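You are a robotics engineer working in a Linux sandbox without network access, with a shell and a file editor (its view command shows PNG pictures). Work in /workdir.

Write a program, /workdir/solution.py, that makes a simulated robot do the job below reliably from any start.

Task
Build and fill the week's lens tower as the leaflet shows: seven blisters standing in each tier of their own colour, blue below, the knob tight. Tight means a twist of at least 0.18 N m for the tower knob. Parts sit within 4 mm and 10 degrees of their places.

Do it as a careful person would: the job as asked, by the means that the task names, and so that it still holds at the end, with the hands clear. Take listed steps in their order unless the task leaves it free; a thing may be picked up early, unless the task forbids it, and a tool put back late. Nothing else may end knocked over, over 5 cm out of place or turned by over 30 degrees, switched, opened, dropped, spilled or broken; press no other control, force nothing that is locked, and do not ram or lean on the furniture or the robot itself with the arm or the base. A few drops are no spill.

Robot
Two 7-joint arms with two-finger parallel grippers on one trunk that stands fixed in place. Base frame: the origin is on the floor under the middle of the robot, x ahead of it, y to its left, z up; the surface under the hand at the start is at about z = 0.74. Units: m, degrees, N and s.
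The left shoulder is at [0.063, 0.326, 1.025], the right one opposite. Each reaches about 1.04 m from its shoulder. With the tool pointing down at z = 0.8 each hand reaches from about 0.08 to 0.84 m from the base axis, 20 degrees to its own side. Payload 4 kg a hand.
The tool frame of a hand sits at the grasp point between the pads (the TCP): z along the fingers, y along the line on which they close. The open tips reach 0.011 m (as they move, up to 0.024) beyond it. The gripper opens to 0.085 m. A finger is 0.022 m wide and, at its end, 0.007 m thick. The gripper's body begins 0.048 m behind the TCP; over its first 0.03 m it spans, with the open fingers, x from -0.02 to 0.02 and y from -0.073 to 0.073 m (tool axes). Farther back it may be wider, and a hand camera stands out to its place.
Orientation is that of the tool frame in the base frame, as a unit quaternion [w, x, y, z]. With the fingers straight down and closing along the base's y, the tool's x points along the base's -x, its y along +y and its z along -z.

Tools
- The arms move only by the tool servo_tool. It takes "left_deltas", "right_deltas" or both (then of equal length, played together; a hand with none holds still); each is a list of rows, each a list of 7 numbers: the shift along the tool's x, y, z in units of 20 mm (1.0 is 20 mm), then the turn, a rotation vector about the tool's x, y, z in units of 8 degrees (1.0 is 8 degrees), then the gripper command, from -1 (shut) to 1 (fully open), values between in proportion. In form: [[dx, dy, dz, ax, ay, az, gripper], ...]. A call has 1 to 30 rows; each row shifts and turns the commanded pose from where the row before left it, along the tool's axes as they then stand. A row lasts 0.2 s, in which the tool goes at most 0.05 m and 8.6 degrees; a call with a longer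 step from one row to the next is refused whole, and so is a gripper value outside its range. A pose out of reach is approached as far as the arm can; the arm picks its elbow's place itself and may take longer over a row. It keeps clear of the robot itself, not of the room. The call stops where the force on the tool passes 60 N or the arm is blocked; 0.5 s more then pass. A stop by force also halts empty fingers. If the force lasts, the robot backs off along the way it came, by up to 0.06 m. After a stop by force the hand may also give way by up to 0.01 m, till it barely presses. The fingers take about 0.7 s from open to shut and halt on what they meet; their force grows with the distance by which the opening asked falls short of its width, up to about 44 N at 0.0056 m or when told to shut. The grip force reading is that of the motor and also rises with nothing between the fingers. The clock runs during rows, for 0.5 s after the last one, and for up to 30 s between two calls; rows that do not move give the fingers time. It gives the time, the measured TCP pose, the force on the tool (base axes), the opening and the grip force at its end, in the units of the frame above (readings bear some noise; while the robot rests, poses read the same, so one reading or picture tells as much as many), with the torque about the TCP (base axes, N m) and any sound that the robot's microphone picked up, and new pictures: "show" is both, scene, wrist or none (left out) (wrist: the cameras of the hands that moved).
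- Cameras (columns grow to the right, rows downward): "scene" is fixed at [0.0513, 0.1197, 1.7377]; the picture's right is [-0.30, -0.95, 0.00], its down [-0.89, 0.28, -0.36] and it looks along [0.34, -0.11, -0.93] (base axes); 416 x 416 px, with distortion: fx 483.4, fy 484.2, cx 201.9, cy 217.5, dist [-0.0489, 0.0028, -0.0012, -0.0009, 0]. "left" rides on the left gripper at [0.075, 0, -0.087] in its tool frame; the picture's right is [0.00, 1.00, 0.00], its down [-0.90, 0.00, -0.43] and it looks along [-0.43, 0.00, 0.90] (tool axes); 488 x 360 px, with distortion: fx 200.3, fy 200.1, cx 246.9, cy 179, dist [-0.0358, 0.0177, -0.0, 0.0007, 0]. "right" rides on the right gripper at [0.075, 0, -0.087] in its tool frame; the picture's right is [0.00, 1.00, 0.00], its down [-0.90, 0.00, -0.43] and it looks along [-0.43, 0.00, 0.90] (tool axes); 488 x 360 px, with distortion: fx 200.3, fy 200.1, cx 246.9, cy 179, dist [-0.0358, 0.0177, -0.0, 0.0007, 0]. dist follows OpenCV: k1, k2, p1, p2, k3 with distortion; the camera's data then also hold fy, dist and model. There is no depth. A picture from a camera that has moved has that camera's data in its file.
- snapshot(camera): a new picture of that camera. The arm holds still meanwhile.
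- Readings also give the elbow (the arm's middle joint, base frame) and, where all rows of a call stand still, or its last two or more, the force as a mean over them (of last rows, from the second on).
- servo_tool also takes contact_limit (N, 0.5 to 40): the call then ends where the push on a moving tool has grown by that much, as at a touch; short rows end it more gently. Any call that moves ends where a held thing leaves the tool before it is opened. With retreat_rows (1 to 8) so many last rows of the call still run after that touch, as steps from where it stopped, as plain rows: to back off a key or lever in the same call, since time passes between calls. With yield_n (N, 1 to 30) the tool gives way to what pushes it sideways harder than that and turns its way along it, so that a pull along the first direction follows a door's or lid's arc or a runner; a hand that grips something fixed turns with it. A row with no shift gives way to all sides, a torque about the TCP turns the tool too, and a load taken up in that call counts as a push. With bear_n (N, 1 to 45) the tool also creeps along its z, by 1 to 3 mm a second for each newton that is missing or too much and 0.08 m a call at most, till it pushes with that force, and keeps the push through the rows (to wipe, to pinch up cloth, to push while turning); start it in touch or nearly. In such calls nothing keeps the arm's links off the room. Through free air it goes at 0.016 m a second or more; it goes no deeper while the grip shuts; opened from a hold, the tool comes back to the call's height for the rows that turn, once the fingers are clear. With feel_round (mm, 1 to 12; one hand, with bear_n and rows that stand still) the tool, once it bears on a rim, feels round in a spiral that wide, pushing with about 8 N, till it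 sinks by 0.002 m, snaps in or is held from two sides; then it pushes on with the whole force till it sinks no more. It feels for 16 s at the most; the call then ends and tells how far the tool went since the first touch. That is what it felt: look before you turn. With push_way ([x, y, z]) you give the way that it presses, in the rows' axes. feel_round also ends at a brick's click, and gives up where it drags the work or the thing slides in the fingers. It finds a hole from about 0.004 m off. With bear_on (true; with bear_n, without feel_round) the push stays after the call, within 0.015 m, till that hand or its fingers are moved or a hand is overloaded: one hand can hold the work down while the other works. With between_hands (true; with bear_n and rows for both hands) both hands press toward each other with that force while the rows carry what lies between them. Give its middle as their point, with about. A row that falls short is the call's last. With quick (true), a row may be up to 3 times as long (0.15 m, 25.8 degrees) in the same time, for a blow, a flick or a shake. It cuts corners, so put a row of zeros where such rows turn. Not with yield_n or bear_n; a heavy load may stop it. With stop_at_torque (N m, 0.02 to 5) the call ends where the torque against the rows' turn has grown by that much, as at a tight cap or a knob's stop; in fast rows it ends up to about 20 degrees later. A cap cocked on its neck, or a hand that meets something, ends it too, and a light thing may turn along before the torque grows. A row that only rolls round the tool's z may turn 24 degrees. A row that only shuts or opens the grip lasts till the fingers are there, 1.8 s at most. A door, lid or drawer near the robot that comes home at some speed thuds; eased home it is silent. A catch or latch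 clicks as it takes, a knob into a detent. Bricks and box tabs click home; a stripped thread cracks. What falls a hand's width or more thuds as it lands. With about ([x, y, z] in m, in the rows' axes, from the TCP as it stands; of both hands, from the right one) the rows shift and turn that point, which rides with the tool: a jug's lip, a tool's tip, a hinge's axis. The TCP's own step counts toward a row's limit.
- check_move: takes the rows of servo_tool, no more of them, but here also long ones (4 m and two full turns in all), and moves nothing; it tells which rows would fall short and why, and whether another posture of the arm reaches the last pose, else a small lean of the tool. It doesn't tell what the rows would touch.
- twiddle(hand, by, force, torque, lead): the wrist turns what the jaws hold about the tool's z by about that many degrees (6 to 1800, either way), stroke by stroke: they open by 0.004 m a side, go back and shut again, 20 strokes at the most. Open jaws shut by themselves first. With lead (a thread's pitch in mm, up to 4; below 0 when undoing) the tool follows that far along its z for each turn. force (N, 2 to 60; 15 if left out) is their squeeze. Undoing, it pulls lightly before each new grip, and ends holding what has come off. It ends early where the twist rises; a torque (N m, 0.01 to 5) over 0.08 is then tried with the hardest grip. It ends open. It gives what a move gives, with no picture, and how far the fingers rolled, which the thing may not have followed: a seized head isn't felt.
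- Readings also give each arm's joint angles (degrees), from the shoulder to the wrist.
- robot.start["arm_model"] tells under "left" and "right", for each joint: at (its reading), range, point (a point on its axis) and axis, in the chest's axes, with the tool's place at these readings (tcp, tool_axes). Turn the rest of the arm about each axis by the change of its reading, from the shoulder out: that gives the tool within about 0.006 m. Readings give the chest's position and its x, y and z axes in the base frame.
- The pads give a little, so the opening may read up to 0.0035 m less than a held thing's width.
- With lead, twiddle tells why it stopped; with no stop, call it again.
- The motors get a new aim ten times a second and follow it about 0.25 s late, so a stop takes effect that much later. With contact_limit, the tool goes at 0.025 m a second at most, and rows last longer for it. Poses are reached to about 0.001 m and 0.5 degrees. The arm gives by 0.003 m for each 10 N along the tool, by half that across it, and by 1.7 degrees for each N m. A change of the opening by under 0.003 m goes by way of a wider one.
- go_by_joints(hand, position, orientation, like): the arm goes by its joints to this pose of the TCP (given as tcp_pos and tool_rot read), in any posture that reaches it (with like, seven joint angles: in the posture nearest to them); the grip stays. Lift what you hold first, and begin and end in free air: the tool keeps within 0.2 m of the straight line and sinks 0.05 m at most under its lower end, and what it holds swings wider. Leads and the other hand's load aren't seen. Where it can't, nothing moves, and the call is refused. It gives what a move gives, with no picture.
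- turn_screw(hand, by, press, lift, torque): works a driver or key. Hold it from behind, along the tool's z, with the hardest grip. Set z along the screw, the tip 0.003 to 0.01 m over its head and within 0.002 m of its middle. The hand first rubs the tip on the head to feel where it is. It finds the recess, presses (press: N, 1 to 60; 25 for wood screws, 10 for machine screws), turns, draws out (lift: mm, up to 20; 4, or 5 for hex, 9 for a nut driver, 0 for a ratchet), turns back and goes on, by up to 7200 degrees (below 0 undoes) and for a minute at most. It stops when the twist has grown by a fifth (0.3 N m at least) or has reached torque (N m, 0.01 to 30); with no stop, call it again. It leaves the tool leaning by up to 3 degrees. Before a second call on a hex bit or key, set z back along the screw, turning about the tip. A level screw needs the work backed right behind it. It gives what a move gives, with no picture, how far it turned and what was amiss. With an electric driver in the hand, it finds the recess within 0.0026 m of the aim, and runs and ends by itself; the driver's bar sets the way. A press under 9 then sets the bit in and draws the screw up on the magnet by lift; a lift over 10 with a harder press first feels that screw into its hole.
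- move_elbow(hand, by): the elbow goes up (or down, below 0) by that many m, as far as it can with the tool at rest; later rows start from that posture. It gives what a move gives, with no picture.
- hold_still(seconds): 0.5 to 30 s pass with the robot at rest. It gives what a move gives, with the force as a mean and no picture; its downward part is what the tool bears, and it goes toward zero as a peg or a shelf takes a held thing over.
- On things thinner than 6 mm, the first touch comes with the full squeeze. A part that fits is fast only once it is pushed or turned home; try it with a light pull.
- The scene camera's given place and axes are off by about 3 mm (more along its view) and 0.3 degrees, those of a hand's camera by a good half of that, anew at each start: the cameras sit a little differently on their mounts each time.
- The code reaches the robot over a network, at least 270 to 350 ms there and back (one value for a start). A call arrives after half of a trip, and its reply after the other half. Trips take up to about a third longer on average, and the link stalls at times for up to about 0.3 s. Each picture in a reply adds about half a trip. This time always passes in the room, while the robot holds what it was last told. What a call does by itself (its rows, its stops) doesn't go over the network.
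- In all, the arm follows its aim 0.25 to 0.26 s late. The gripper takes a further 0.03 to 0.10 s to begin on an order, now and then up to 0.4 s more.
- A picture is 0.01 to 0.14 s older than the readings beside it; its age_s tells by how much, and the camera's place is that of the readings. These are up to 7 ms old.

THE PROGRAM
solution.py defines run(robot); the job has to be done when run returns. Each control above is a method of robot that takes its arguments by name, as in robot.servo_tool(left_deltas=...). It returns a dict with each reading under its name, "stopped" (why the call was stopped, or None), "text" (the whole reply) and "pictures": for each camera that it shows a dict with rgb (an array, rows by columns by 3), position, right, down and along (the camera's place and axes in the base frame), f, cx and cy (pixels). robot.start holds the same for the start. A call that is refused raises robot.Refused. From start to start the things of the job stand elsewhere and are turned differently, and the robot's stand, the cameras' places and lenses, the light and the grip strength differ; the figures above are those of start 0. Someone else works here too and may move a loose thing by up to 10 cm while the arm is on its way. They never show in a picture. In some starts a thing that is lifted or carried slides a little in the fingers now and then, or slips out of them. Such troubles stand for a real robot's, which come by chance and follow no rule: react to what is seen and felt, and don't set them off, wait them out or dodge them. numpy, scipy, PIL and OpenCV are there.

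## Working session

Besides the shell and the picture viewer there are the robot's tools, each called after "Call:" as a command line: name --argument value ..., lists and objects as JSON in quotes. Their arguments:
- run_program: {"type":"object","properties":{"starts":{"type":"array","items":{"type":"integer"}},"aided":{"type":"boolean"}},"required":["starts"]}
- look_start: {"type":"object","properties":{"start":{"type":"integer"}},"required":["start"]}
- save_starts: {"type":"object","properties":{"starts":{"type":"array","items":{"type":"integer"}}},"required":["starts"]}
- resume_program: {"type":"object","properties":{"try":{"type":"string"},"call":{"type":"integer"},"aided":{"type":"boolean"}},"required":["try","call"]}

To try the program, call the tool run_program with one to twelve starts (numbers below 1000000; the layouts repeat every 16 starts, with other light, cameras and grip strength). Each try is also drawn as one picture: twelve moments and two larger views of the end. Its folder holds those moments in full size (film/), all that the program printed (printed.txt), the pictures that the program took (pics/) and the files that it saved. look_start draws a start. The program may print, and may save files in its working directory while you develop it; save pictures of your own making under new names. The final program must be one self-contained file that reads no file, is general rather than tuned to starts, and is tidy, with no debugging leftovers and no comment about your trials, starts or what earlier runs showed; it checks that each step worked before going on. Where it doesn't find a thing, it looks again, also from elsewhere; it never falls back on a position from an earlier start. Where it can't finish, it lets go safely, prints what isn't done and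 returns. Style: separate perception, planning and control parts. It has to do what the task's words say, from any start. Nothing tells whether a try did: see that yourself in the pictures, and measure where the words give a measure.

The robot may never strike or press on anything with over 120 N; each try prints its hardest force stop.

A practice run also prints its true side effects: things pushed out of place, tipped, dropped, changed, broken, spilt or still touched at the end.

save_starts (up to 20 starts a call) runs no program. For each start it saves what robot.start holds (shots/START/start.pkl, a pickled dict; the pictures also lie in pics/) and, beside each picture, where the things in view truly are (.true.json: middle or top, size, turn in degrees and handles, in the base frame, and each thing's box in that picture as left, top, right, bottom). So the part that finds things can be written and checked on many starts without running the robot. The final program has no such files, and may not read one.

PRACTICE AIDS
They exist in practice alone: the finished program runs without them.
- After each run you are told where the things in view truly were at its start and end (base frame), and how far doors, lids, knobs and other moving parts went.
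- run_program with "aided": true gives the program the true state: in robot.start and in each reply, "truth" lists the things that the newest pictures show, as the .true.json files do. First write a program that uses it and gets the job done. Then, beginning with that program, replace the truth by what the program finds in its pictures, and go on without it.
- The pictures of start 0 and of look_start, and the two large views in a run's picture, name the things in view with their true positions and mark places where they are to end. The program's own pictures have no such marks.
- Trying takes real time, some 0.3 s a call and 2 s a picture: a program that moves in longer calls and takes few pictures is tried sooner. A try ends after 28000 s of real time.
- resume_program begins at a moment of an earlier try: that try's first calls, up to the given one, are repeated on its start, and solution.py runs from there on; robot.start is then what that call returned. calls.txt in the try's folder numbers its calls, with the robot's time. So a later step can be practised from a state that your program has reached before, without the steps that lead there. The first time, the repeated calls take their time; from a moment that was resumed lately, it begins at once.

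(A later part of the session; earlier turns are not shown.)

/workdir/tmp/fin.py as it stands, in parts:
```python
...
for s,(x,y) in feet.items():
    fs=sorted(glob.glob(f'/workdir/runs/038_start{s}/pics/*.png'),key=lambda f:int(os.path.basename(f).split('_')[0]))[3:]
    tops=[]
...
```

View /workdir/tmp/a.png

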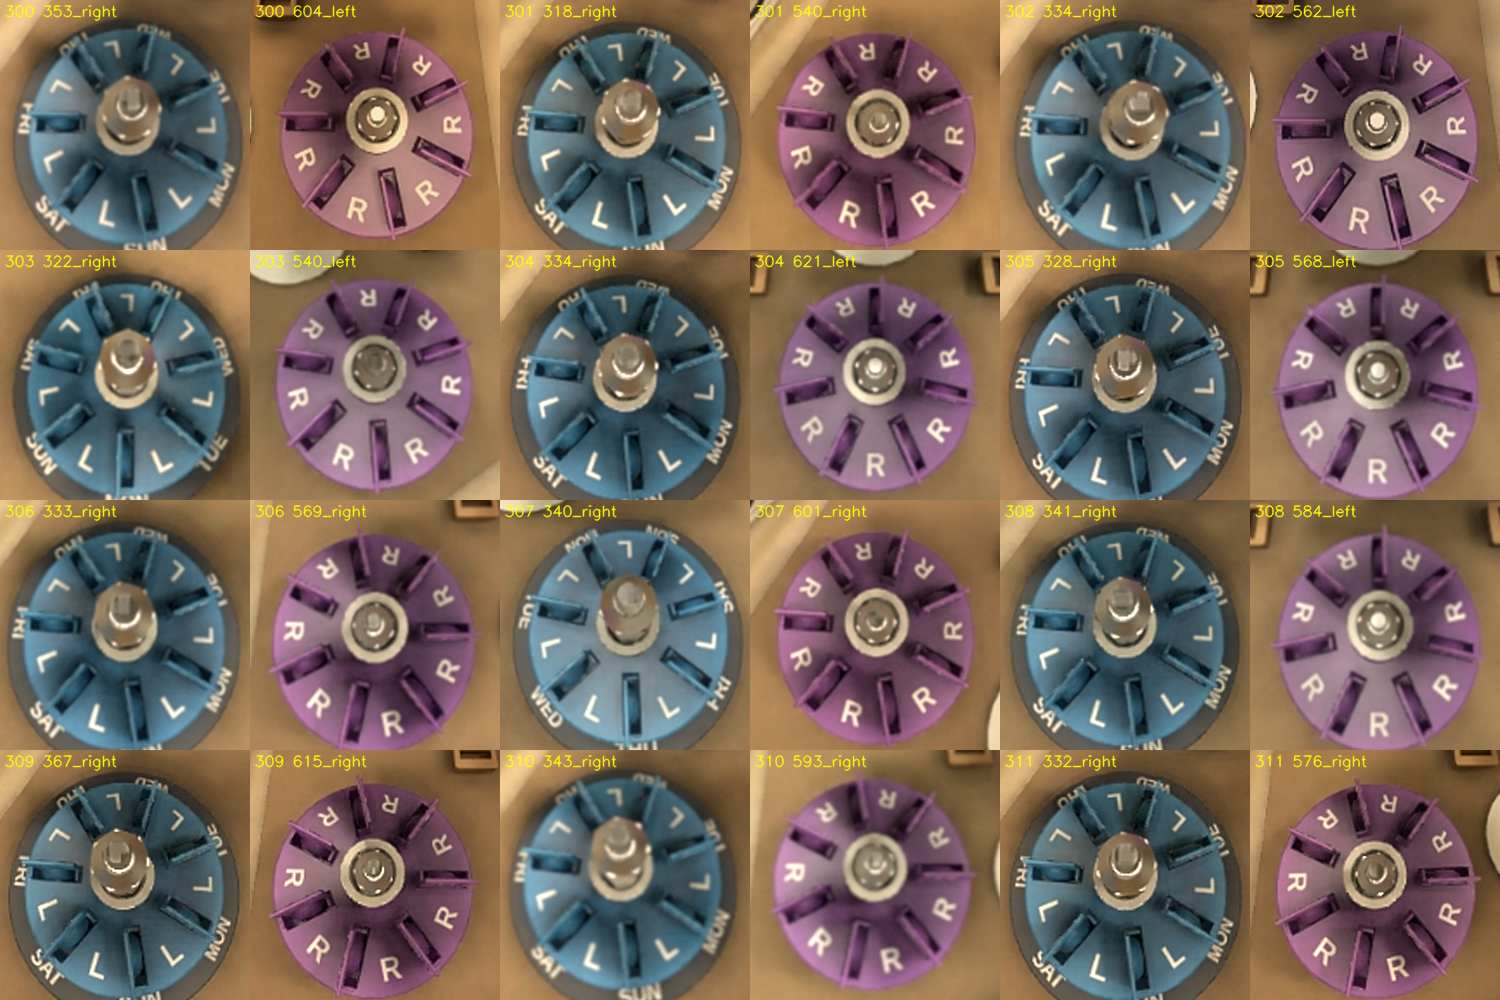

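View /workdir/tmp/b.png

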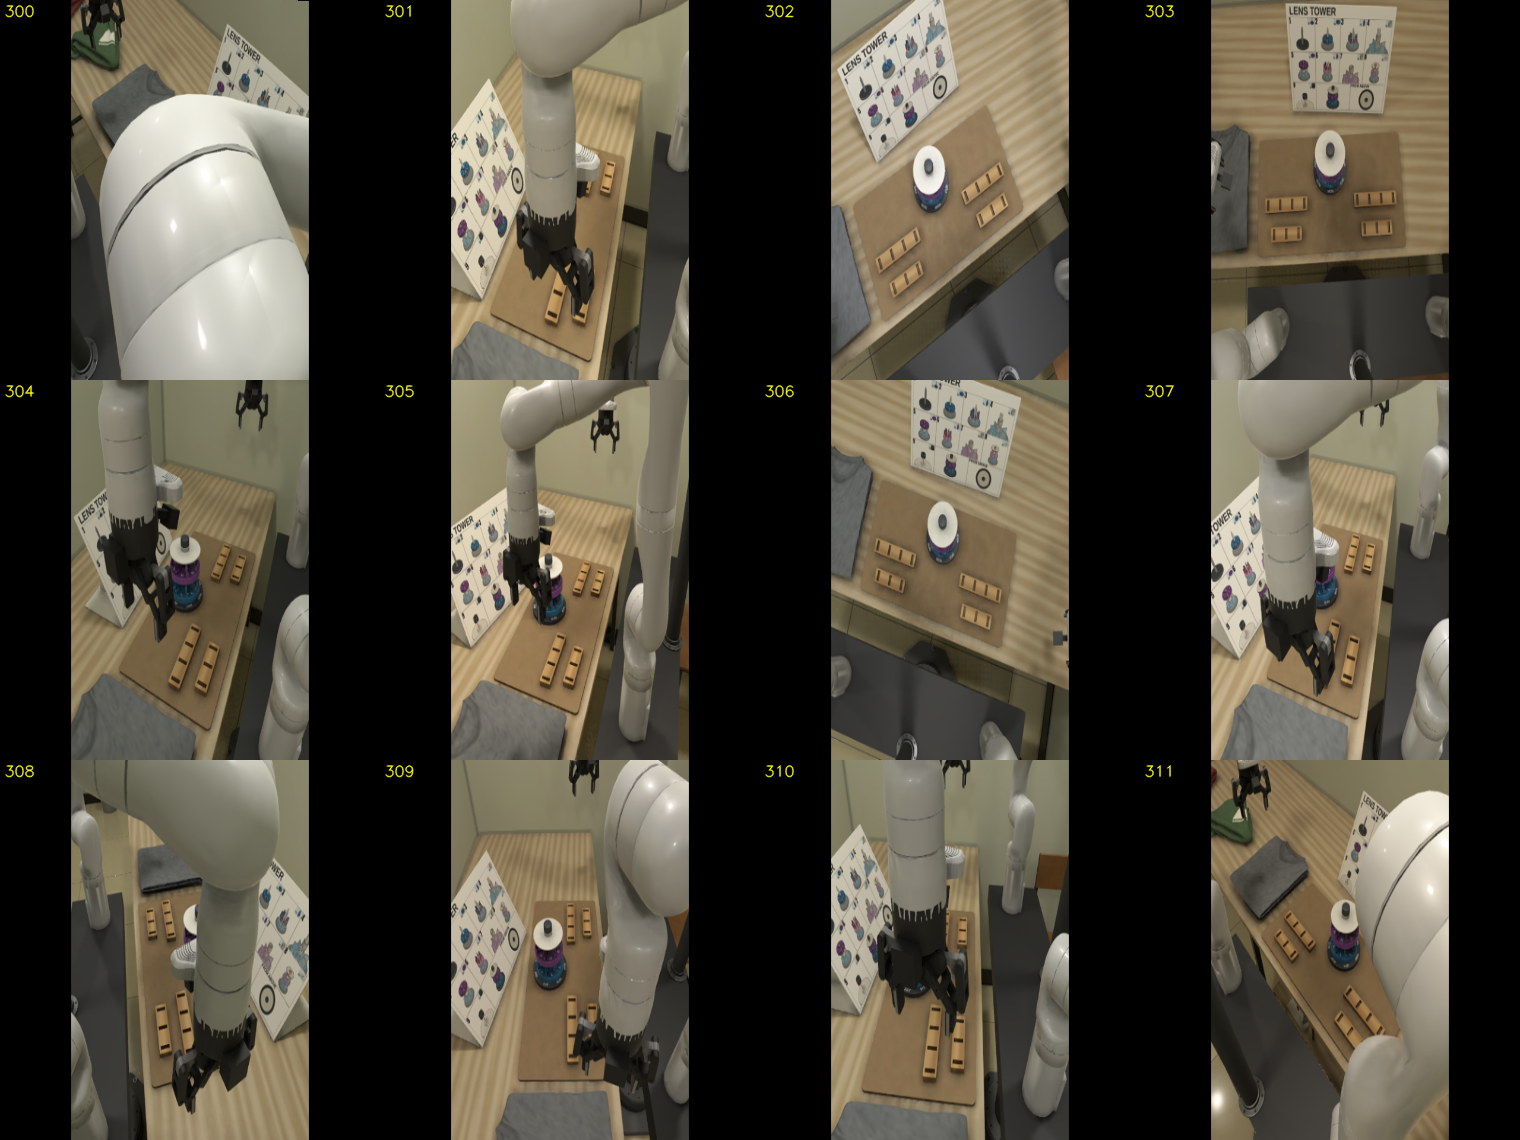

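Call:
run_program --starts '[312,313,314,315,316,317,318,319,320,321,322,323]' --aided false

```text
start 312: the program ran to its end; ended at 1149 s after 588 calls; force stops 0; side effects: none; picture: runs/039_start312/film.png
truly, at the start (base frame, m): tower foot middle [0.571, 0.05, 0.829], turned -90.0 degrees; blue tier middle [0.596, 0.218, 0.765], turned -90.0 degrees; spacer ring middle [0.683, 0.317, 0.757], turned 13.0 degrees; blue lens blister middle [0.476, 0.165, 0.775], turned 0.0 degrees; blue lens blister middle [0.476, 0.217, 0.775], turned 0.0 degrees; blue lens blister middle [0.476, 0.269, 0.775], turned 0.0 degrees; blue lens blister middle [0.476, 0.321, 0.775], turned 0.0 degrees; blue lens blister middle [0.396, 0.191, 0.775], turned 0.0 degrees; blue lens blister middle [0.396, 0.243, 0.775], turned 0.0 degrees; blue lens blister middle [0.396, 0.295, 0.775], turned 0.0 degrees; purple tier middle [0.596, -0.118, 0.765], turned -90.0 degrees; spacer ring middle [0.384, -0.243, 0.761], turned -178.0 degrees; purple lens blister middle [0.476, -0.065, 0.775], turned -180.0 degrees; purple lens blister middle [0.476, -0.117, 0.775], turned -180.0 degrees; purple lens blister middle [0.476, -0.169, 0.775], turned -180.0 degrees; purple lens blister middle [0.476, -0.221, 0.775], turned -180.0 degrees
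truly, at the end (base frame, m): tower foot middle [0.571, 0.05, 0.829], turned -90.0 degrees; blue tier middle [0.571, 0.051, 0.781], turned -90.0 degrees; blue lens blister middle [0.532, 0.051, 0.791], turned 179.0 degrees; purple tier middle [0.571, 0.051, 0.841], turned -90.0 degrees; purple lens blister middle [0.532, 0.051, 0.851], turned -180.0 degrees; purple lens blister middle [0.546, 0.02, 0.851], turned -129.0 degrees; dust cover middle [0.571, 0.051, 0.892], turned -86.0 degrees; tower knob middle [0.571, 0.05, 0.91], turned -21.0 degrees; folded grey t-shirt middle [0.549, 0.548, 0.769], turned -89.0 degrees; folded grey t-shirt middle [0.556, 0.551, 0.749], turned -91.0 degrees
The tower is built and filled, and the knob is tight.

start 313: the program ran to its end; ended at 1232 s after 622 calls; force stops 0; side effects: none; picture: runs/039_start313/film.png
truly, at the start (base frame, m): tower foot middle [0.456, -0.038, 0.829], turned 2.0 degrees; blue tier middle [0.496, 0.118, 0.765], turned -90.0 degrees; spacer ring middle [0.579, 0.23, 0.759], turned 125.0 degrees; blue lens blister middle [0.376, 0.065, 0.775], turned 0.0 degrees; blue lens blister middle [0.376, 0.117, 0.775], turned 0.0 degrees; blue lens blister middle [0.376, 0.169, 0.775], turned 0.0 degrees; blue lens blister middle [0.376, 0.221, 0.775], turned 0.0 degrees; blue lens blister middle [0.296, 0.091, 0.775], turned 0.0 degrees; blue lens blister middle [0.296, 0.143, 0.775], turned 0.0 degrees; blue lens blister middle [0.296, 0.195, 0.775], turned 0.0 degrees; purple tier middle [0.496, -0.218, 0.765], turned -90.0 degrees; spacer ring middle [0.403, -0.426, 0.753], turned -75.0 degrees; purple lens blister middle [0.376, -0.165, 0.775], turned -180.0 degrees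; purple lens blister middle [0.376, -0.217, 0.775], turned -180.0 degrees; purple lens blister middle [0.376, -0.269, 0.775], turned -180.0 degrees; purple lens blister middle [0.376, -0.321, 0.775], turned -180.0 degrees
truly, at the end (base frame, m): tower foot middle [0.456, -0.037, 0.829], turned 2.0 degrees; blue tier middle [0.456, -0.037, 0.781], turned -101.0 degrees; purple tier middle [0.456, -0.037, 0.841], turned -100.0 degrees; purple lens blister middle [0.417, -0.031, 0.851], turned 170.0 degrees; purple lens blister middle [0.472, -0.001, 0.851], turned 67.0 degrees; dust cover middle [0.456, -0.038, 0.892], turned -91.0 degrees; tower knob middle [0.456, -0.037, 0.91], turned -45.0 degrees; folded grey t-shirt middle [0.449, 0.448, 0.769], turned -89.0 degrees; folded grey t-shirt middle [0.456, 0.451, 0.749], turned -91.0 degrees
The tower is built and filled, and the knob is tight.

start 314: the program ran to its end; ended at 1140 s after 582 calls; force stops 0; side effects: none; picture: runs/039_start314/film.png
truly, at the start (base frame, m): tower foot middle [0.471, 0.05, 0.829], turned -90.0 degrees; blue tier middle [0.483, 0.236, 0.765], turned -84.0 degrees; spacer ring middle [0.549, 0.34, 0.761], turned -63.0 degrees; blue lens blister middle [0.376, 0.165, 0.775], turned 0.0 degrees; blue lens blister middle [0.376, 0.217, 0.775], turned 0.0 degrees; blue lens blister middle [0.376, 0.269, 0.775], turned 0.0 degrees; blue lens blister middle [0.376, 0.321, 0.775], turned 0.0 degrees; blue lens blister middle [0.296, 0.191, 0.775], turned 0.0 degrees; blue lens blister middle [0.296, 0.243, 0.775], turned 0.0 degrees; blue lens blister middle [0.296, 0.295, 0.775], turned 0.0 degrees; purple tier middle [0.496, -0.118, 0.765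], turned -90.0 degrees; spacer ring middle [0.518, -0.375, 0.753], turned -81.0 degrees; purple lens blister middle [0.376, -0.065, 0.775], turned -180.0 degrees; purple lens blister middle [0.376, -0.117, 0.775], turned -180.0 degrees; purple lens blister middle [0.376, -0.169, 0.775], turned -180.0 degrees; purple lens blister middle [0.376, -0.221, 0.775], turned -180.0 degrees
truly, at the end (base frame, m): tower foot middle [0.471, 0.05, 0.829], turned -90.0 degrees; blue tier middle [0.472, 0.05, 0.781], turned -90.0 degrees; blue lens blister middle [0.432, 0.049, 0.791], turned 180.0 degrees; blue lens blister middle [0.447, 0.081, 0.791], turned 129.0 degrees; blue lens blister middle [0.48, 0.09, 0.791], turned 77.0 degrees; blue lens blister middle [0.508, 0.068, 0.791], turned 26.0 degrees; purple tier middle [0.471, 0.05, 0.841], turned -92.0 degrees; purple lens blister middle [0.431, 0.052, 0.851], turned 178.0 degrees; purple lens blister middle [0.448, 0.083, 0.851], turned 127.0 degrees; purple lens blister middle [0.482, 0.089, 0.851], turned 75.0 degrees; purple lens blister middle [0.508, 0.066, 0.851], turned 23.0 degrees; dust cover middle [0.471, 0.05, 0.892], turned 105.0 degrees; tower knob middle [0.471, 0.05, 0.91], turned -52.0 degrees; folded grey t-shirt middle [0.449, 0.548, 0.769], turned -89.0 degrees; folded grey t-shirt middle [0.456, 0.551, 0.749], turned -91.0 degrees
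The tower is built and filled, and the knob is tight.

start 315: the program ran to its end; ended at 1350 s after 680 calls; force stops 0; side effects: none; picture: runs/039_start315/film.png
truly, at the start (base frame, m): tower foot middle [0.594, -0.054, 0.829], turned 13.0 degrees; blue tier middle [0.596, 0.118, 0.765], turned -90.0 degrees; spacer ring middle [0.656, 0.216, 0.761], turned -172.0 degrees; blue lens blister middle [0.476, 0.065, 0.775], turned 0.0 degrees; blue lens blister middle [0.476, 0.117, 0.775], turned 0.0 degrees; blue lens blister middle [0.476, 0.169, 0.775], turned 0.0 degrees; blue lens blister middle [0.476, 0.221, 0.775], turned 0.0 degrees; blue lens blister middle [0.396, 0.091, 0.775], turned 0.0 degrees; blue lens blister middle [0.396, 0.143, 0.775], turned 0.0 degrees; blue lens blister middle [0.396, 0.195, 0.775], turned 0.0 degrees; purple tier middle [0.685, -0.375, 0.763], turned -156.0 degrees; spacer ring middle [0.384, -0.408, 0.753], turned -123.0 degrees; purple lens blister middle [0.476, -0.165, 0.775], turned -180.0 degrees; purple lens blister middle [0.476, -0.217, 0.775], turned -180.0 degrees; purple lens blister middle [0.476, -0.269, 0.775], turned -180.0 degrees; purple lens blister middle [0.476, -0.321, 0.775], turned -180.0 degrees
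truly, at the end (base frame, m): tower foot middle [0.594, -0.054, 0.829], turned 12.0 degrees; blue tier middle [0.594, -0.054, 0.781], turned -40.0 degrees; blue lens blister middle [0.568, -0.085, 0.791], turned -129.0 degrees; blue lens blister middle [0.555, -0.053, 0.791], turned 179.0 degrees; blue lens blister middle [0.602, -0.094, 0.791], turned -79.0 degrees; purple tier middle [0.594, -0.054, 0.841], turned -142.0 degrees; purple lens blister middle [0.602, -0.093, 0.851], turned -77.0 degrees; purple lens blister middle [0.569, -0.085, 0.851], turned -130.0 degrees; purple lens blister middle [0.554, -0.053, 0.851], turned 179.0 degrees; dust cover middle [0.594, -0.054, 0.892], turned -94.0 degrees; tower knob middle [0.594, -0.054, 0.91], turned -79.0 degrees; folded grey t-shirt middle [0.549, 0.448, 0.769], turned -89.0 degrees; folded grey t-shirt middle [0.556, 0.451, 0.749], turned -91.0 degrees
the left arm finds no way
the blue blister slipped out of the right hand
the blue blister slipped out of the left hand
The tower is built and filled, and the knob is tight.

start 316: the program ran to its end; ended at 1377 s after 706 calls; force stops 0; side effects: none; picture: runs/039_start316/film.png
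truly, at the start (base frame, m): tower foot middle [0.521, 0.05, 0.829], turned -90.0 degrees; blue tier middle [0.555, 0.216, 0.765], turned -63.0 degrees; spacer ring middle [0.305, 0.331, 0.761], turned 99.0 degrees; blue lens blister middle [0.426, 0.165, 0.775], turned 0.0 degrees; blue lens blister middle [0.426, 0.217, 0.775], turned 0.0 degrees; blue lens blister middle [0.426, 0.269, 0.775], turned 0.0 degrees; blue lens blister middle [0.426, 0.321, 0.775], turned 0.0 degrees; blue lens blister middle [0.346, 0.191, 0.775], turned 0.0 degrees; blue lens blister middle [0.346, 0.243, 0.775], turned 0.0 degrees; blue lens blister middle [0.346, 0.295, 0.775], turned 0.0 degrees; purple tier middle [0.546, -0.118, 0.765], turned -90.0 degrees; spacer ring middle [0.301, -0.219, 0.761], turned -166.0 degrees; purple lens blister middle [0.426, -0.065, 0.775], turned 180.0 degrees; purple lens blister middle [0.426, -0.117, 0.775], turned 180.0 degrees; purple lens blister middle [0.426, -0.169, 0.775], turned 180.0 degrees; purple lens blister middle [0.426, -0.221, 0.775], turned 180.0 degrees
truly, at the end (base frame, m): tower foot middle [0.521, 0.05, 0.829], turned -90.0 degrees; blue tier middle [0.521, 0.05, 0.781], turned -91.0 degrees; blue lens blister middle [0.481, 0.051, 0.791], turned 178.0 degrees; purple tier middle [0.521, 0.05, 0.841], turned -91.0 degrees; purple lens blister middle [0.496, 0.019, 0.851], turned -129.0 degrees; purple lens blister middle [0.481, 0.051, 0.851], turned 179.0 degrees; purple lens blister middle [0.497, 0.082, 0.851], turned 128.0 degrees; dust cover middle [0.522, 0.05, 0.892], turned -95.0 degrees; tower knob middle [0.521, 0.05, 0.91], turned 109.0 degrees; folded grey t-shirt middle [0.5, 0.548, 0.769],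 turned -89.0 degrees; folded grey t-shirt middle [0.507, 0.551, 0.749], turned -91.0 degrees
the blue blister slipped out of the left hand
the purple blister slipped out of the right hand
the purple blister slipped out of the right hand
The tower is built and filled, and the knob is tight.

start 317: the program ran to its end; ended at 1222 s after 601 calls; force stops 0; side effects: none; picture: runs/039_start317/film.png
truly, at the start (base frame, m): tower foot middle [0.521, 0.05, 0.829], turned -90.0 degrees; blue tier middle [0.56, 0.227, 0.765], turned -5.0 degrees; spacer ring middle [0.494, 0.322, 0.761], turned 15.0 degrees; blue lens blister middle [0.426, 0.165, 0.775], turned 0.0 degrees; blue lens blister middle [0.426, 0.217, 0.775], turned 0.0 degrees; blue lens blister middle [0.426, 0.269, 0.775], turned 0.0 degrees; blue lens blister middle [0.426, 0.321, 0.775], turned 0.0 degrees; blue lens blister middle [0.346, 0.191, 0.775], turned 0.0 degrees; blue lens blister middle [0.346, 0.243, 0.775], turned 0.0 degrees; blue lens blister middle [0.346, 0.295, 0.775], turned 0.0 degrees; purple tier middle [0.546, -0.118, 0.765], turned -90.0 degrees; spacer ring middle [0.517, -0.227, 0.761], turned 24.0 degrees; purple lens blister middle [0.426, -0.065, 0.775], turned -180.0 degrees; purple lens blister middle [0.426, -0.117, 0.775], turned -180.0 degrees; purple lens blister middle [0.426, -0.169, 0.775], turned -180.0 degrees; purple lens blister middle [0.426, -0.221, 0.775], turned -180.0 degrees
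truly, at the end (base frame, m): tower foot middle [0.521, 0.051, 0.829], turned -90.0 degrees; blue tier middle [0.521, 0.051, 0.781], turned -43.0 degrees; blue lens blister middle [0.494, 0.022, 0.791], turned -133.0 degrees; blue lens blister middle [0.482, 0.053, 0.791], turned 176.0 degrees; blue lens blister middle [0.499, 0.084, 0.791], turned 124.0 degrees; blue lens blister middle [0.533, 0.089, 0.791], turned 73.0 degrees; purple tier middle [0.521, 0.051, 0.841], turned -89.0 degrees; purple lens blister middle [0.481, 0.051, 0.851], turned -179.0 degrees; purple lens blister middle [0.495, 0.082, 0.851], turned 129.0 degrees; purple lens blister middle [0.529, 0.09, 0.851], turned 78.0 degrees; purple lens blister middle [0.496, 0.019, 0.851], turned -127.0 degrees; dust cover middle [0.521, 0.051, 0.892], turned -52.0 degrees; tower knob middle [0.521, 0.051, 0.91], turned -139.0 degrees; folded grey t-shirt middle [0.499, 0.548, 0.769], turned -89.0 degrees; folded grey t-shirt middle [0.506, 0.551, 0.749], turned -91.0 degrees
The tower is built and filled, and the knob is tight.

start 318: the program ran to its end; ended at 1190 s after 593 calls; force stops 0; side effects: none; picture: runs/039_start318/film.png
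truly, at the start (base frame, m): tower foot middle [0.521, 0.05, 0.829], turned -90.0 degrees; blue tier middle [0.569, 0.204, 0.765], turned -8.0 degrees; spacer ring middle [0.7, 0.309, 0.753], turned -74.0 degrees; blue lens blister middle [0.426, 0.165, 0.775], turned 0.0 degrees; blue lens blister middle [0.426, 0.217, 0.775], turned 0.0 degrees; blue lens blister middle [0.426, 0.269, 0.775], turned 0.0 degrees; blue lens blister middle [0.426, 0.321, 0.775], turned 0.0 degrees; blue lens blister middle [0.346, 0.191, 0.775], turned 0.0 degrees; blue lens blister middle [0.346, 0.243, 0.775], turned 0.0 degrees; blue lens blister middle [0.346, 0.295, 0.775], turned 0.0 degrees; purple tier middle [0.546, -0.118, 0.765], turned -90.0 degrees; spacer ring middle [0.707, -0.266, 0.753], turned 95.0 degrees; purple lens blister middle [0.426, -0.065, 0.775], turned -180.0 degrees; purple lens blister middle [0.426, -0.117, 0.775], turned -180.0 degrees; purple lens blister middle [0.426, -0.169, 0.775], turned -180.0 degrees; purple lens blister middle [0.426, -0.221, 0.775], turned -180.0 degrees
truly, at the end (base frame, m): tower foot middle [0.522, 0.051, 0.829], turned -90.0 degrees; blue tier middle [0.522, 0.051, 0.781], turned -39.0 degrees; purple tier middle [0.522, 0.051, 0.841], turned -91.0 degrees; dust cover middle [0.522, 0.051, 0.892], turned 15.0 degrees; tower knob middle [0.522, 0.051, 0.91], turned -124.0 degrees; folded grey t-shirt middle [0.499, 0.548, 0.769], turned -89.0 degrees; folded grey t-shirt middle [0.506, 0.551, 0.749], turned -91.0 degrees
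The tower is built and filled, and the knob is tight.

start 319: the program ran to its end; ended at 1193 s after 596 calls; force stops 0; side effects: none; picture: runs/039_start319/film.png
truly, at the start (base frame, m): tower foot middle [0.471, 0.1, 0.829], turned -90.0 degrees; blue tier middle [0.496, 0.268, 0.765], turned -90.0 degrees; spacer ring middle [0.483, 0.374, 0.761], turned -21.0 degrees; blue lens blister middle [0.376, 0.215, 0.775], turned 0.0 degrees; blue lens blister middle [0.376, 0.267, 0.775], turned 0.0 degrees; blue lens blister middle [0.376, 0.319, 0.775], turned 0.0 degrees; blue lens blister middle [0.376, 0.371, 0.775], turned 0.0 degrees; blue lens blister middle [0.296, 0.241, 0.775], turned 0.0 degrees; blue lens blister middle [0.296, 0.293, 0.775], turned 0.0 degrees; blue lens blister middle [0.296, 0.345, 0.775], turned 0.0 degrees; purple tier middle [0.496, -0.068, 0.765], turned -90.0 degrees; spacer ring middle [0.555, -0.179, 0.761], turned -7.0 degrees; purple lens blister middle [0.376, -0.015, 0.775], turned 180.0 degrees; purple lens blister middle [0.376, -0.067, 0.775], turned 180.0 degrees; purple lens blister middle [0.376, -0.119, 0.775], turned 180.0 degrees; purple lens blister middle [0.376, -0.171, 0.775], turned 180.0 degrees
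truly, at the end (base frame, m): tower foot middle [0.471, 0.1, 0.829], turned -90.0 degrees; blue tier middle [0.471, 0.1, 0.781], turned -90.0 degrees; blue lens blister middle [0.431, 0.1, 0.791], turned 179.0 degrees; blue lens blister middle [0.446, 0.132, 0.791], turned 128.0 degrees; purple tier middle [0.471, 0.1, 0.841], turned -90.0 degrees; purple lens blister middle [0.431, 0.1, 0.851], turned -180.0 degrees; purple lens blister middle [0.446, 0.132, 0.851], turned 129.0 degrees; purple lens blister middle [0.447, 0.069, 0.851], turned -128.0 degrees; dust cover middle [0.471, 0.1, 0.892], turned -86.0 degrees; tower knob middle [0.471, 0.1, 0.91], turned 163.0 degrees; folded grey t-shirt middle [0.45, 0.598, 0.769], turned -89.0 degrees; folded grey t-shirt middle [0.457, 0.601, 0.749], turned -91.0 degrees
The tower is built and filled, and the knob is tight.

start 320: the program ran to its end; ended at 1238 s after 618 calls; force stops 0; side effects: none; picture: runs/039_start320/film.png
truly, at the start (base frame, m): tower foot middle [0.471, 0.05, 0.829], turned -90.0 degrees; blue tier middle [0.494, 0.257, 0.765], turned -38.0 degrees; spacer ring middle [0.247, 0.346, 0.761], turned 165.0 degrees; blue lens blister middle [0.376, 0.165, 0.775], turned 0.0 degrees; blue lens blister middle [0.376, 0.217, 0.775], turned 0.0 degrees; blue lens blister middle [0.376, 0.269, 0.775], turned 0.0 degrees; blue lens blister middle [0.376, 0.321, 0.775], turned 0.0 degrees; blue lens blister middle [0.296, 0.191, 0.775], turned 0.0 degrees; blue lens blister middle [0.296, 0.243, 0.775], turned 0.0 degrees; blue lens blister middle [0.296, 0.295, 0.775], turned 0.0 degrees; purple tier middle [0.496, -0.118, 0.765], turned -90.0 degrees; spacer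 ring middle [0.314, -0.308, 0.753], turned -132.0 degrees; purple lens blister middle [0.376, -0.065, 0.775], turned -180.0 degrees; purple lens blister middle [0.376, -0.117, 0.775], turned -180.0 degrees; purple lens blister middle [0.376, -0.169, 0.775], turned -180.0 degrees; purple lens blister middle [0.376, -0.221, 0.775], turned -180.0 degrees
truly, at the end (base frame, m): tower foot middle [0.471, 0.05, 0.829], turned -90.0 degrees; blue tier middle [0.471, 0.05, 0.781], turned -39.0 degrees; blue lens blister middle [0.43, 0.05, 0.791], turned 180.0 degrees; blue lens blister middle [0.479, 0.089, 0.791], turned 77.0 degrees; purple tier middle [0.471, 0.05, 0.841], turned -39.0 degrees; purple lens blister middle [0.431, 0.05, 0.851], turned -179.0 degrees; purple lens blister middle [0.479, 0.089, 0.851], turned 77.0 degrees; dust cover middle [0.47, 0.05, 0.892], turned -84.0 degrees; tower knob middle [0.471, 0.05, 0.91], turned -5.0 degrees; folded grey t-shirt middle [0.449, 0.548, 0.769], turned -89.0 degrees; folded grey t-shirt middle [0.456, 0.551, 0.749], turned -91.0 degrees
The tower is built and filled, and the knob is tight.

start 321: the program ran to its end; ended at 1240 s after 620 calls; force stops 0; side effects: none; picture: runs/039_start321/film.png
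truly, at the start (base frame, m): tower foot middle [0.471, 0.05, 0.829], turned -90.0 degrees; blue tier middle [0.496, 0.218, 0.765], turned -90.0 degrees; spacer ring middle [0.531, 0.33, 0.761], turned -90.0 degrees; blue lens blister middle [0.376, 0.165, 0.775], turned 0.0 degrees; blue lens blister middle [0.376, 0.217, 0.775], turned 0.0 degrees; blue lens blister middle [0.376, 0.269, 0.775], turned 0.0 degrees; blue lens blister middle [0.376, 0.321, 0.775], turned 0.0 degrees; blue lens blister middle [0.296, 0.191, 0.775], turned 0.0 degrees; blue lens blister middle [0.296, 0.243, 0.775], turned 0.0 degrees; blue lens blister middle [0.296, 0.295, 0.775], turned 0.0 degrees; purple tier middle [0.474, -0.131, 0.765], turned -95.0 degrees; spacer ring middle [0.473, -0.261, 0.761], turned -20.0 degrees; purple lens blister middle [0.376, -0.065, 0.775], turned 180.0 degrees; purple lens blister middle [0.376, -0.117, 0.775], turned 180.0 degrees; purple lens blister middle [0.376, -0.169, 0.775], turned 180.0 degrees; purple lens blister middle [0.376, -0.221, 0.775], turned 180.0 degrees
truly, at the end (base frame, m): tower foot middle [0.471, 0.051, 0.829], turned -90.0 degrees; blue tier middle [0.47, 0.051, 0.781], turned -90.0 degrees; blue lens blister middle [0.48, 0.012, 0.791], turned -77.0 degrees; blue lens blister middle [0.446, 0.019, 0.791], turned -128.0 degrees; blue lens blister middle [0.431, 0.05, 0.791], turned -180.0 degrees; blue lens blister middle [0.445, 0.082, 0.791], turned 129.0 degrees; purple tier middle [0.47, 0.051, 0.841], turned -90.0 degrees; purple lens blister middle [0.479, 0.012, 0.851], turned -77.0 degrees; purple lens blister middle [0.446, 0.02, 0.851], turned -129.0 degrees; purple lens blister middle [0.431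, 0.051, 0.851], turned -179.0 degrees; purple lens blister middle [0.445, 0.082, 0.851], turned 128.0 degrees; dust cover middle [0.47, 0.051, 0.892], turned -85.0 degrees; tower knob middle [0.471, 0.051, 0.91], turned 103.0 degrees; folded grey t-shirt middle [0.45, 0.548, 0.769], turned -89.0 degrees; folded grey t-shirt middle [0.457, 0.551, 0.749], turned -91.0 degrees
The tower is built and filled, and the knob is tight.

start 322: the program ran to its end; ended at 1226 s after 629 calls; force stops 0; side effects: none; picture: runs/039_start322/film.png
truly, at the start (base frame, m): tower foot middle [0.531, 0.0, 0.829], turned -90.0 degrees; blue tier middle [0.567, 0.184, 0.765], turned 94.0 degrees; spacer ring middle [0.59, 0.28, 0.761], turned -90.0 degrees; blue lens blister middle [0.435, 0.115, 0.775], turned 0.0 degrees; blue lens blister middle [0.435, 0.167, 0.775], turned 0.0 degrees; blue lens blister middle [0.435, 0.219, 0.775], turned 0.0 degrees; blue lens blister middle [0.435, 0.271, 0.775], turned 0.0 degrees; blue lens blister middle [0.355, 0.141, 0.775], turned 0.0 degrees; blue lens blister middle [0.355, 0.193, 0.775], turned 0.0 degrees; blue lens blister middle [0.355, 0.245, 0.775], turned 0.0 degrees; purple tier middle [0.596, -0.36, 0.762], turned -107.0 degrees; spacer ring middle [0.399, -0.333, 0.757], turned 56.0 degrees; purple lens blister middle [0.436, -0.115, 0.775], turned -180.0 degrees; purple lens blister middle [0.436, -0.167, 0.775], turned -180.0 degrees; purple lens blister middle [0.436, -0.219, 0.775], turned -180.0 degrees; purple lens blister middle [0.436, -0.271, 0.775], turned -180.0 degrees
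truly, at the end (base frame, m): tower foot middle [0.531, 0.0, 0.829], turned -90.0 degrees; blue tier middle [0.531, 0.0, 0.781], turned 65.0 degrees; purple tier middle [0.531, 0.0, 0.841], turned -88.0 degrees; purple lens blister middle [0.491, -0.001, 0.851], turned -178.0 degrees; dust cover middle [0.531, 0.0, 0.892], turned -85.0 degrees; tower knob middle [0.531, 0.0, 0.91], turned -63.0 degrees; folded grey t-shirt middle [0.499, 0.498, 0.769], turned -89.0 degrees; folded grey t-shirt middle [0.506, 0.501, 0.749], turned -91.0 degrees
the blue blister slipped out of the left hand
the purple blister slipped out of the right hand
The tower is built and filled, and the knob is tight.

start 323: the program ran to its end; ended at 1152 s after 592 calls; force stops 0; side effects: none; picture: runs/039_start323/film.png
truly, at the start (base frame, m): tower foot middle [0.471, 0.0, 0.829], turned -90.0 degrees; blue tier middle [0.518, 0.165, 0.765], turned 83.0 degrees; spacer ring middle [0.462, 0.297, 0.761], turned -177.0 degrees; blue lens blister middle [0.376, 0.115, 0.775], turned 0.0 degrees; blue lens blister middle [0.376, 0.167, 0.775], turned 0.0 degrees; blue lens blister middle [0.376, 0.219, 0.775], turned 0.0 degrees; blue lens blister middle [0.376, 0.271, 0.775], turned 0.0 degrees; blue lens blister middle [0.296, 0.141, 0.775], turned 0.0 degrees; blue lens blister middle [0.296, 0.193, 0.775], turned 0.0 degrees; blue lens blister middle [0.296, 0.245, 0.775], turned 0.0 degrees; purple tier middle [0.496, -0.168, 0.765], turned -90.0 degrees; spacer ring middle [0.25, -0.307, 0.761], turned 158.0 degrees; purple lens blister middle [0.376, -0.115, 0.775], turned -180.0 degrees; purple lens blister middle [0.376, -0.167, 0.775],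 turned -180.0 degrees; purple lens blister middle [0.376, -0.219, 0.775], turned -180.0 degrees; purple lens blister middle [0.376, -0.271, 0.775], turned -180.0 degrees
truly, at the end (base frame, m): tower foot middle [0.471, 0.0, 0.829], turned -90.0 degrees; blue tier middle [0.471, 0.0, 0.781], turned 64.0 degrees; purple tier middle [0.471, 0.001, 0.841], turned -88.0 degrees; purple lens blister middle [0.431, 0.0, 0.851], turned -179.0 degrees; dust cover middle [0.471, 0.0, 0.892], turned -86.0 degrees; tower knob middle [0.471, 0.0, 0.91], turned 82.0 degrees; folded grey t-shirt middle [0.449, 0.498, 0.769], turned -89.0 degrees; folded grey t-shirt middle [0.456, 0.501, 0.749], turned -91.0 degrees
The tower is built and filled, and the knob is tight.
```

```bash
cd /workdir && sed -i 's/^feet=.*/feet={312:(.571,.05),313:(.456,-.037),314:(.471,.05),315:(.594,-.054),316:(.521,.05),317:(.521,.051),318:(.522,.051),319:(.471,.1),320:(.471,.05),321:(.471,.051),322:(.531,0),323:(.471,0)}/; s/038_start/039_start/g' tmp/fin.py && python tmp/fin.py; cmp solution.py tmp/final_038.py && cmp solution.py runs/039_start323/solution.py && echo same; grep -c slipped runs/03[89]_*/printed.txt | grep -v ':0'; cat runs/03[89]_*/printed.txt | sort | uniq -c
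```

```text
same
runs/038_start300/printed.txt:2
runs/038_start304/printed.txt:2
runs/038_start307/printed.txt:1
runs/039_start315/printed.txt:2
runs/039_start316/printed.txt:3
runs/039_start322/printed.txt:2
     24 The tower is built and filled, and the knob is tight.
      5 the blue blister slipped out of the left hand
      1 the blue blister slipped out of the right hand
      1 the left arm finds no way
      6 the purple blister slipped out of the right hand
```

View /workdir/tmp/a.png

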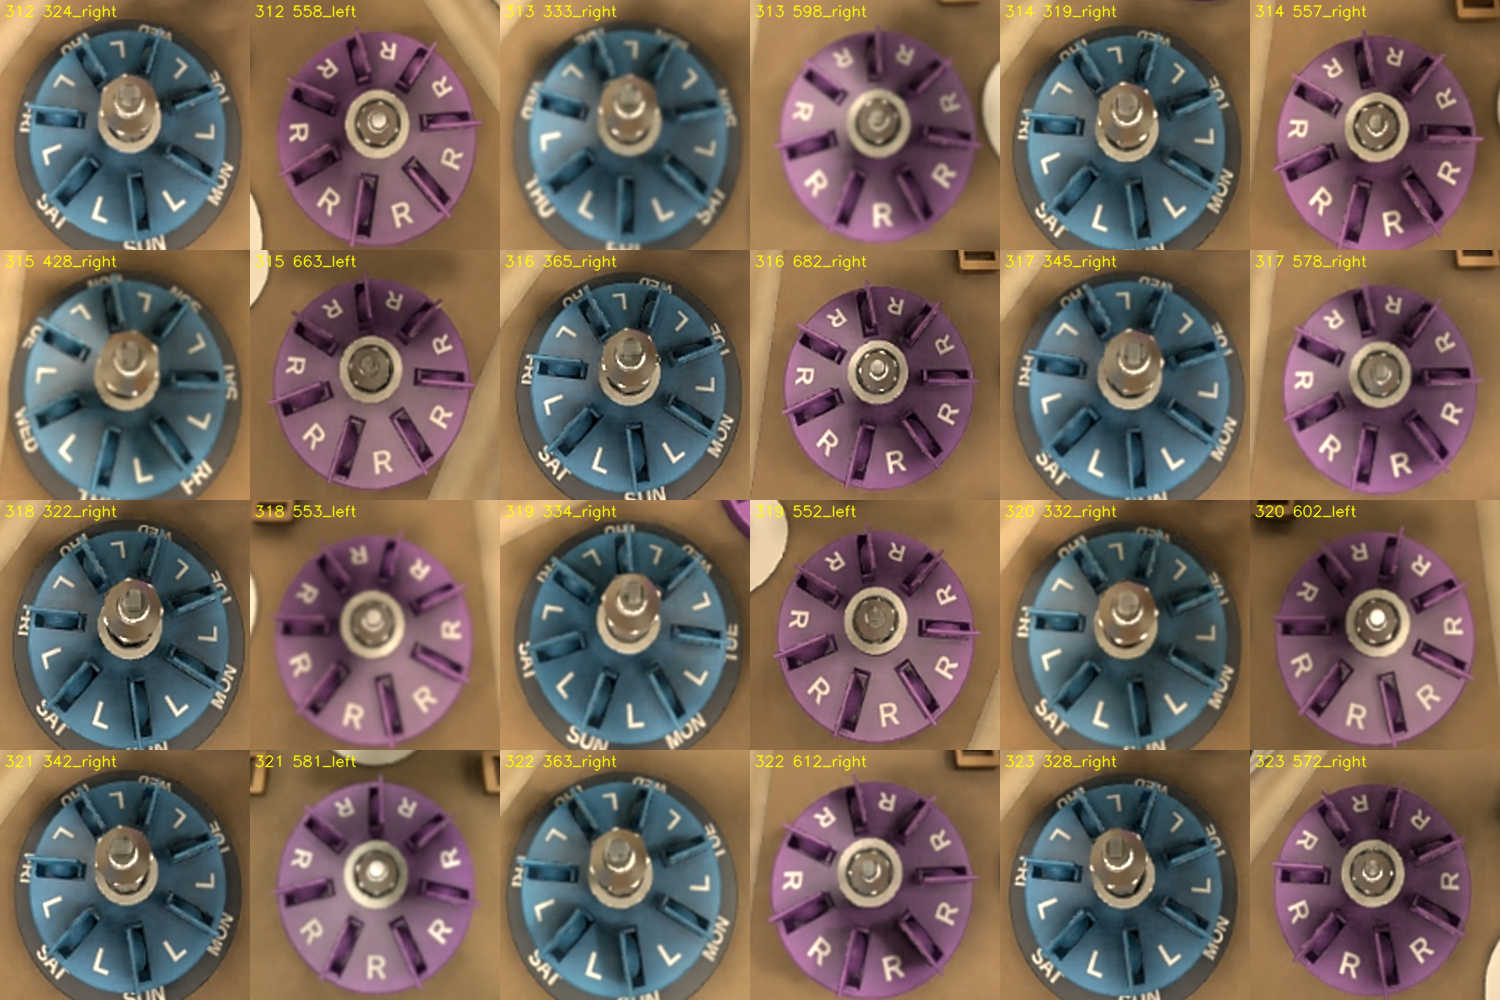

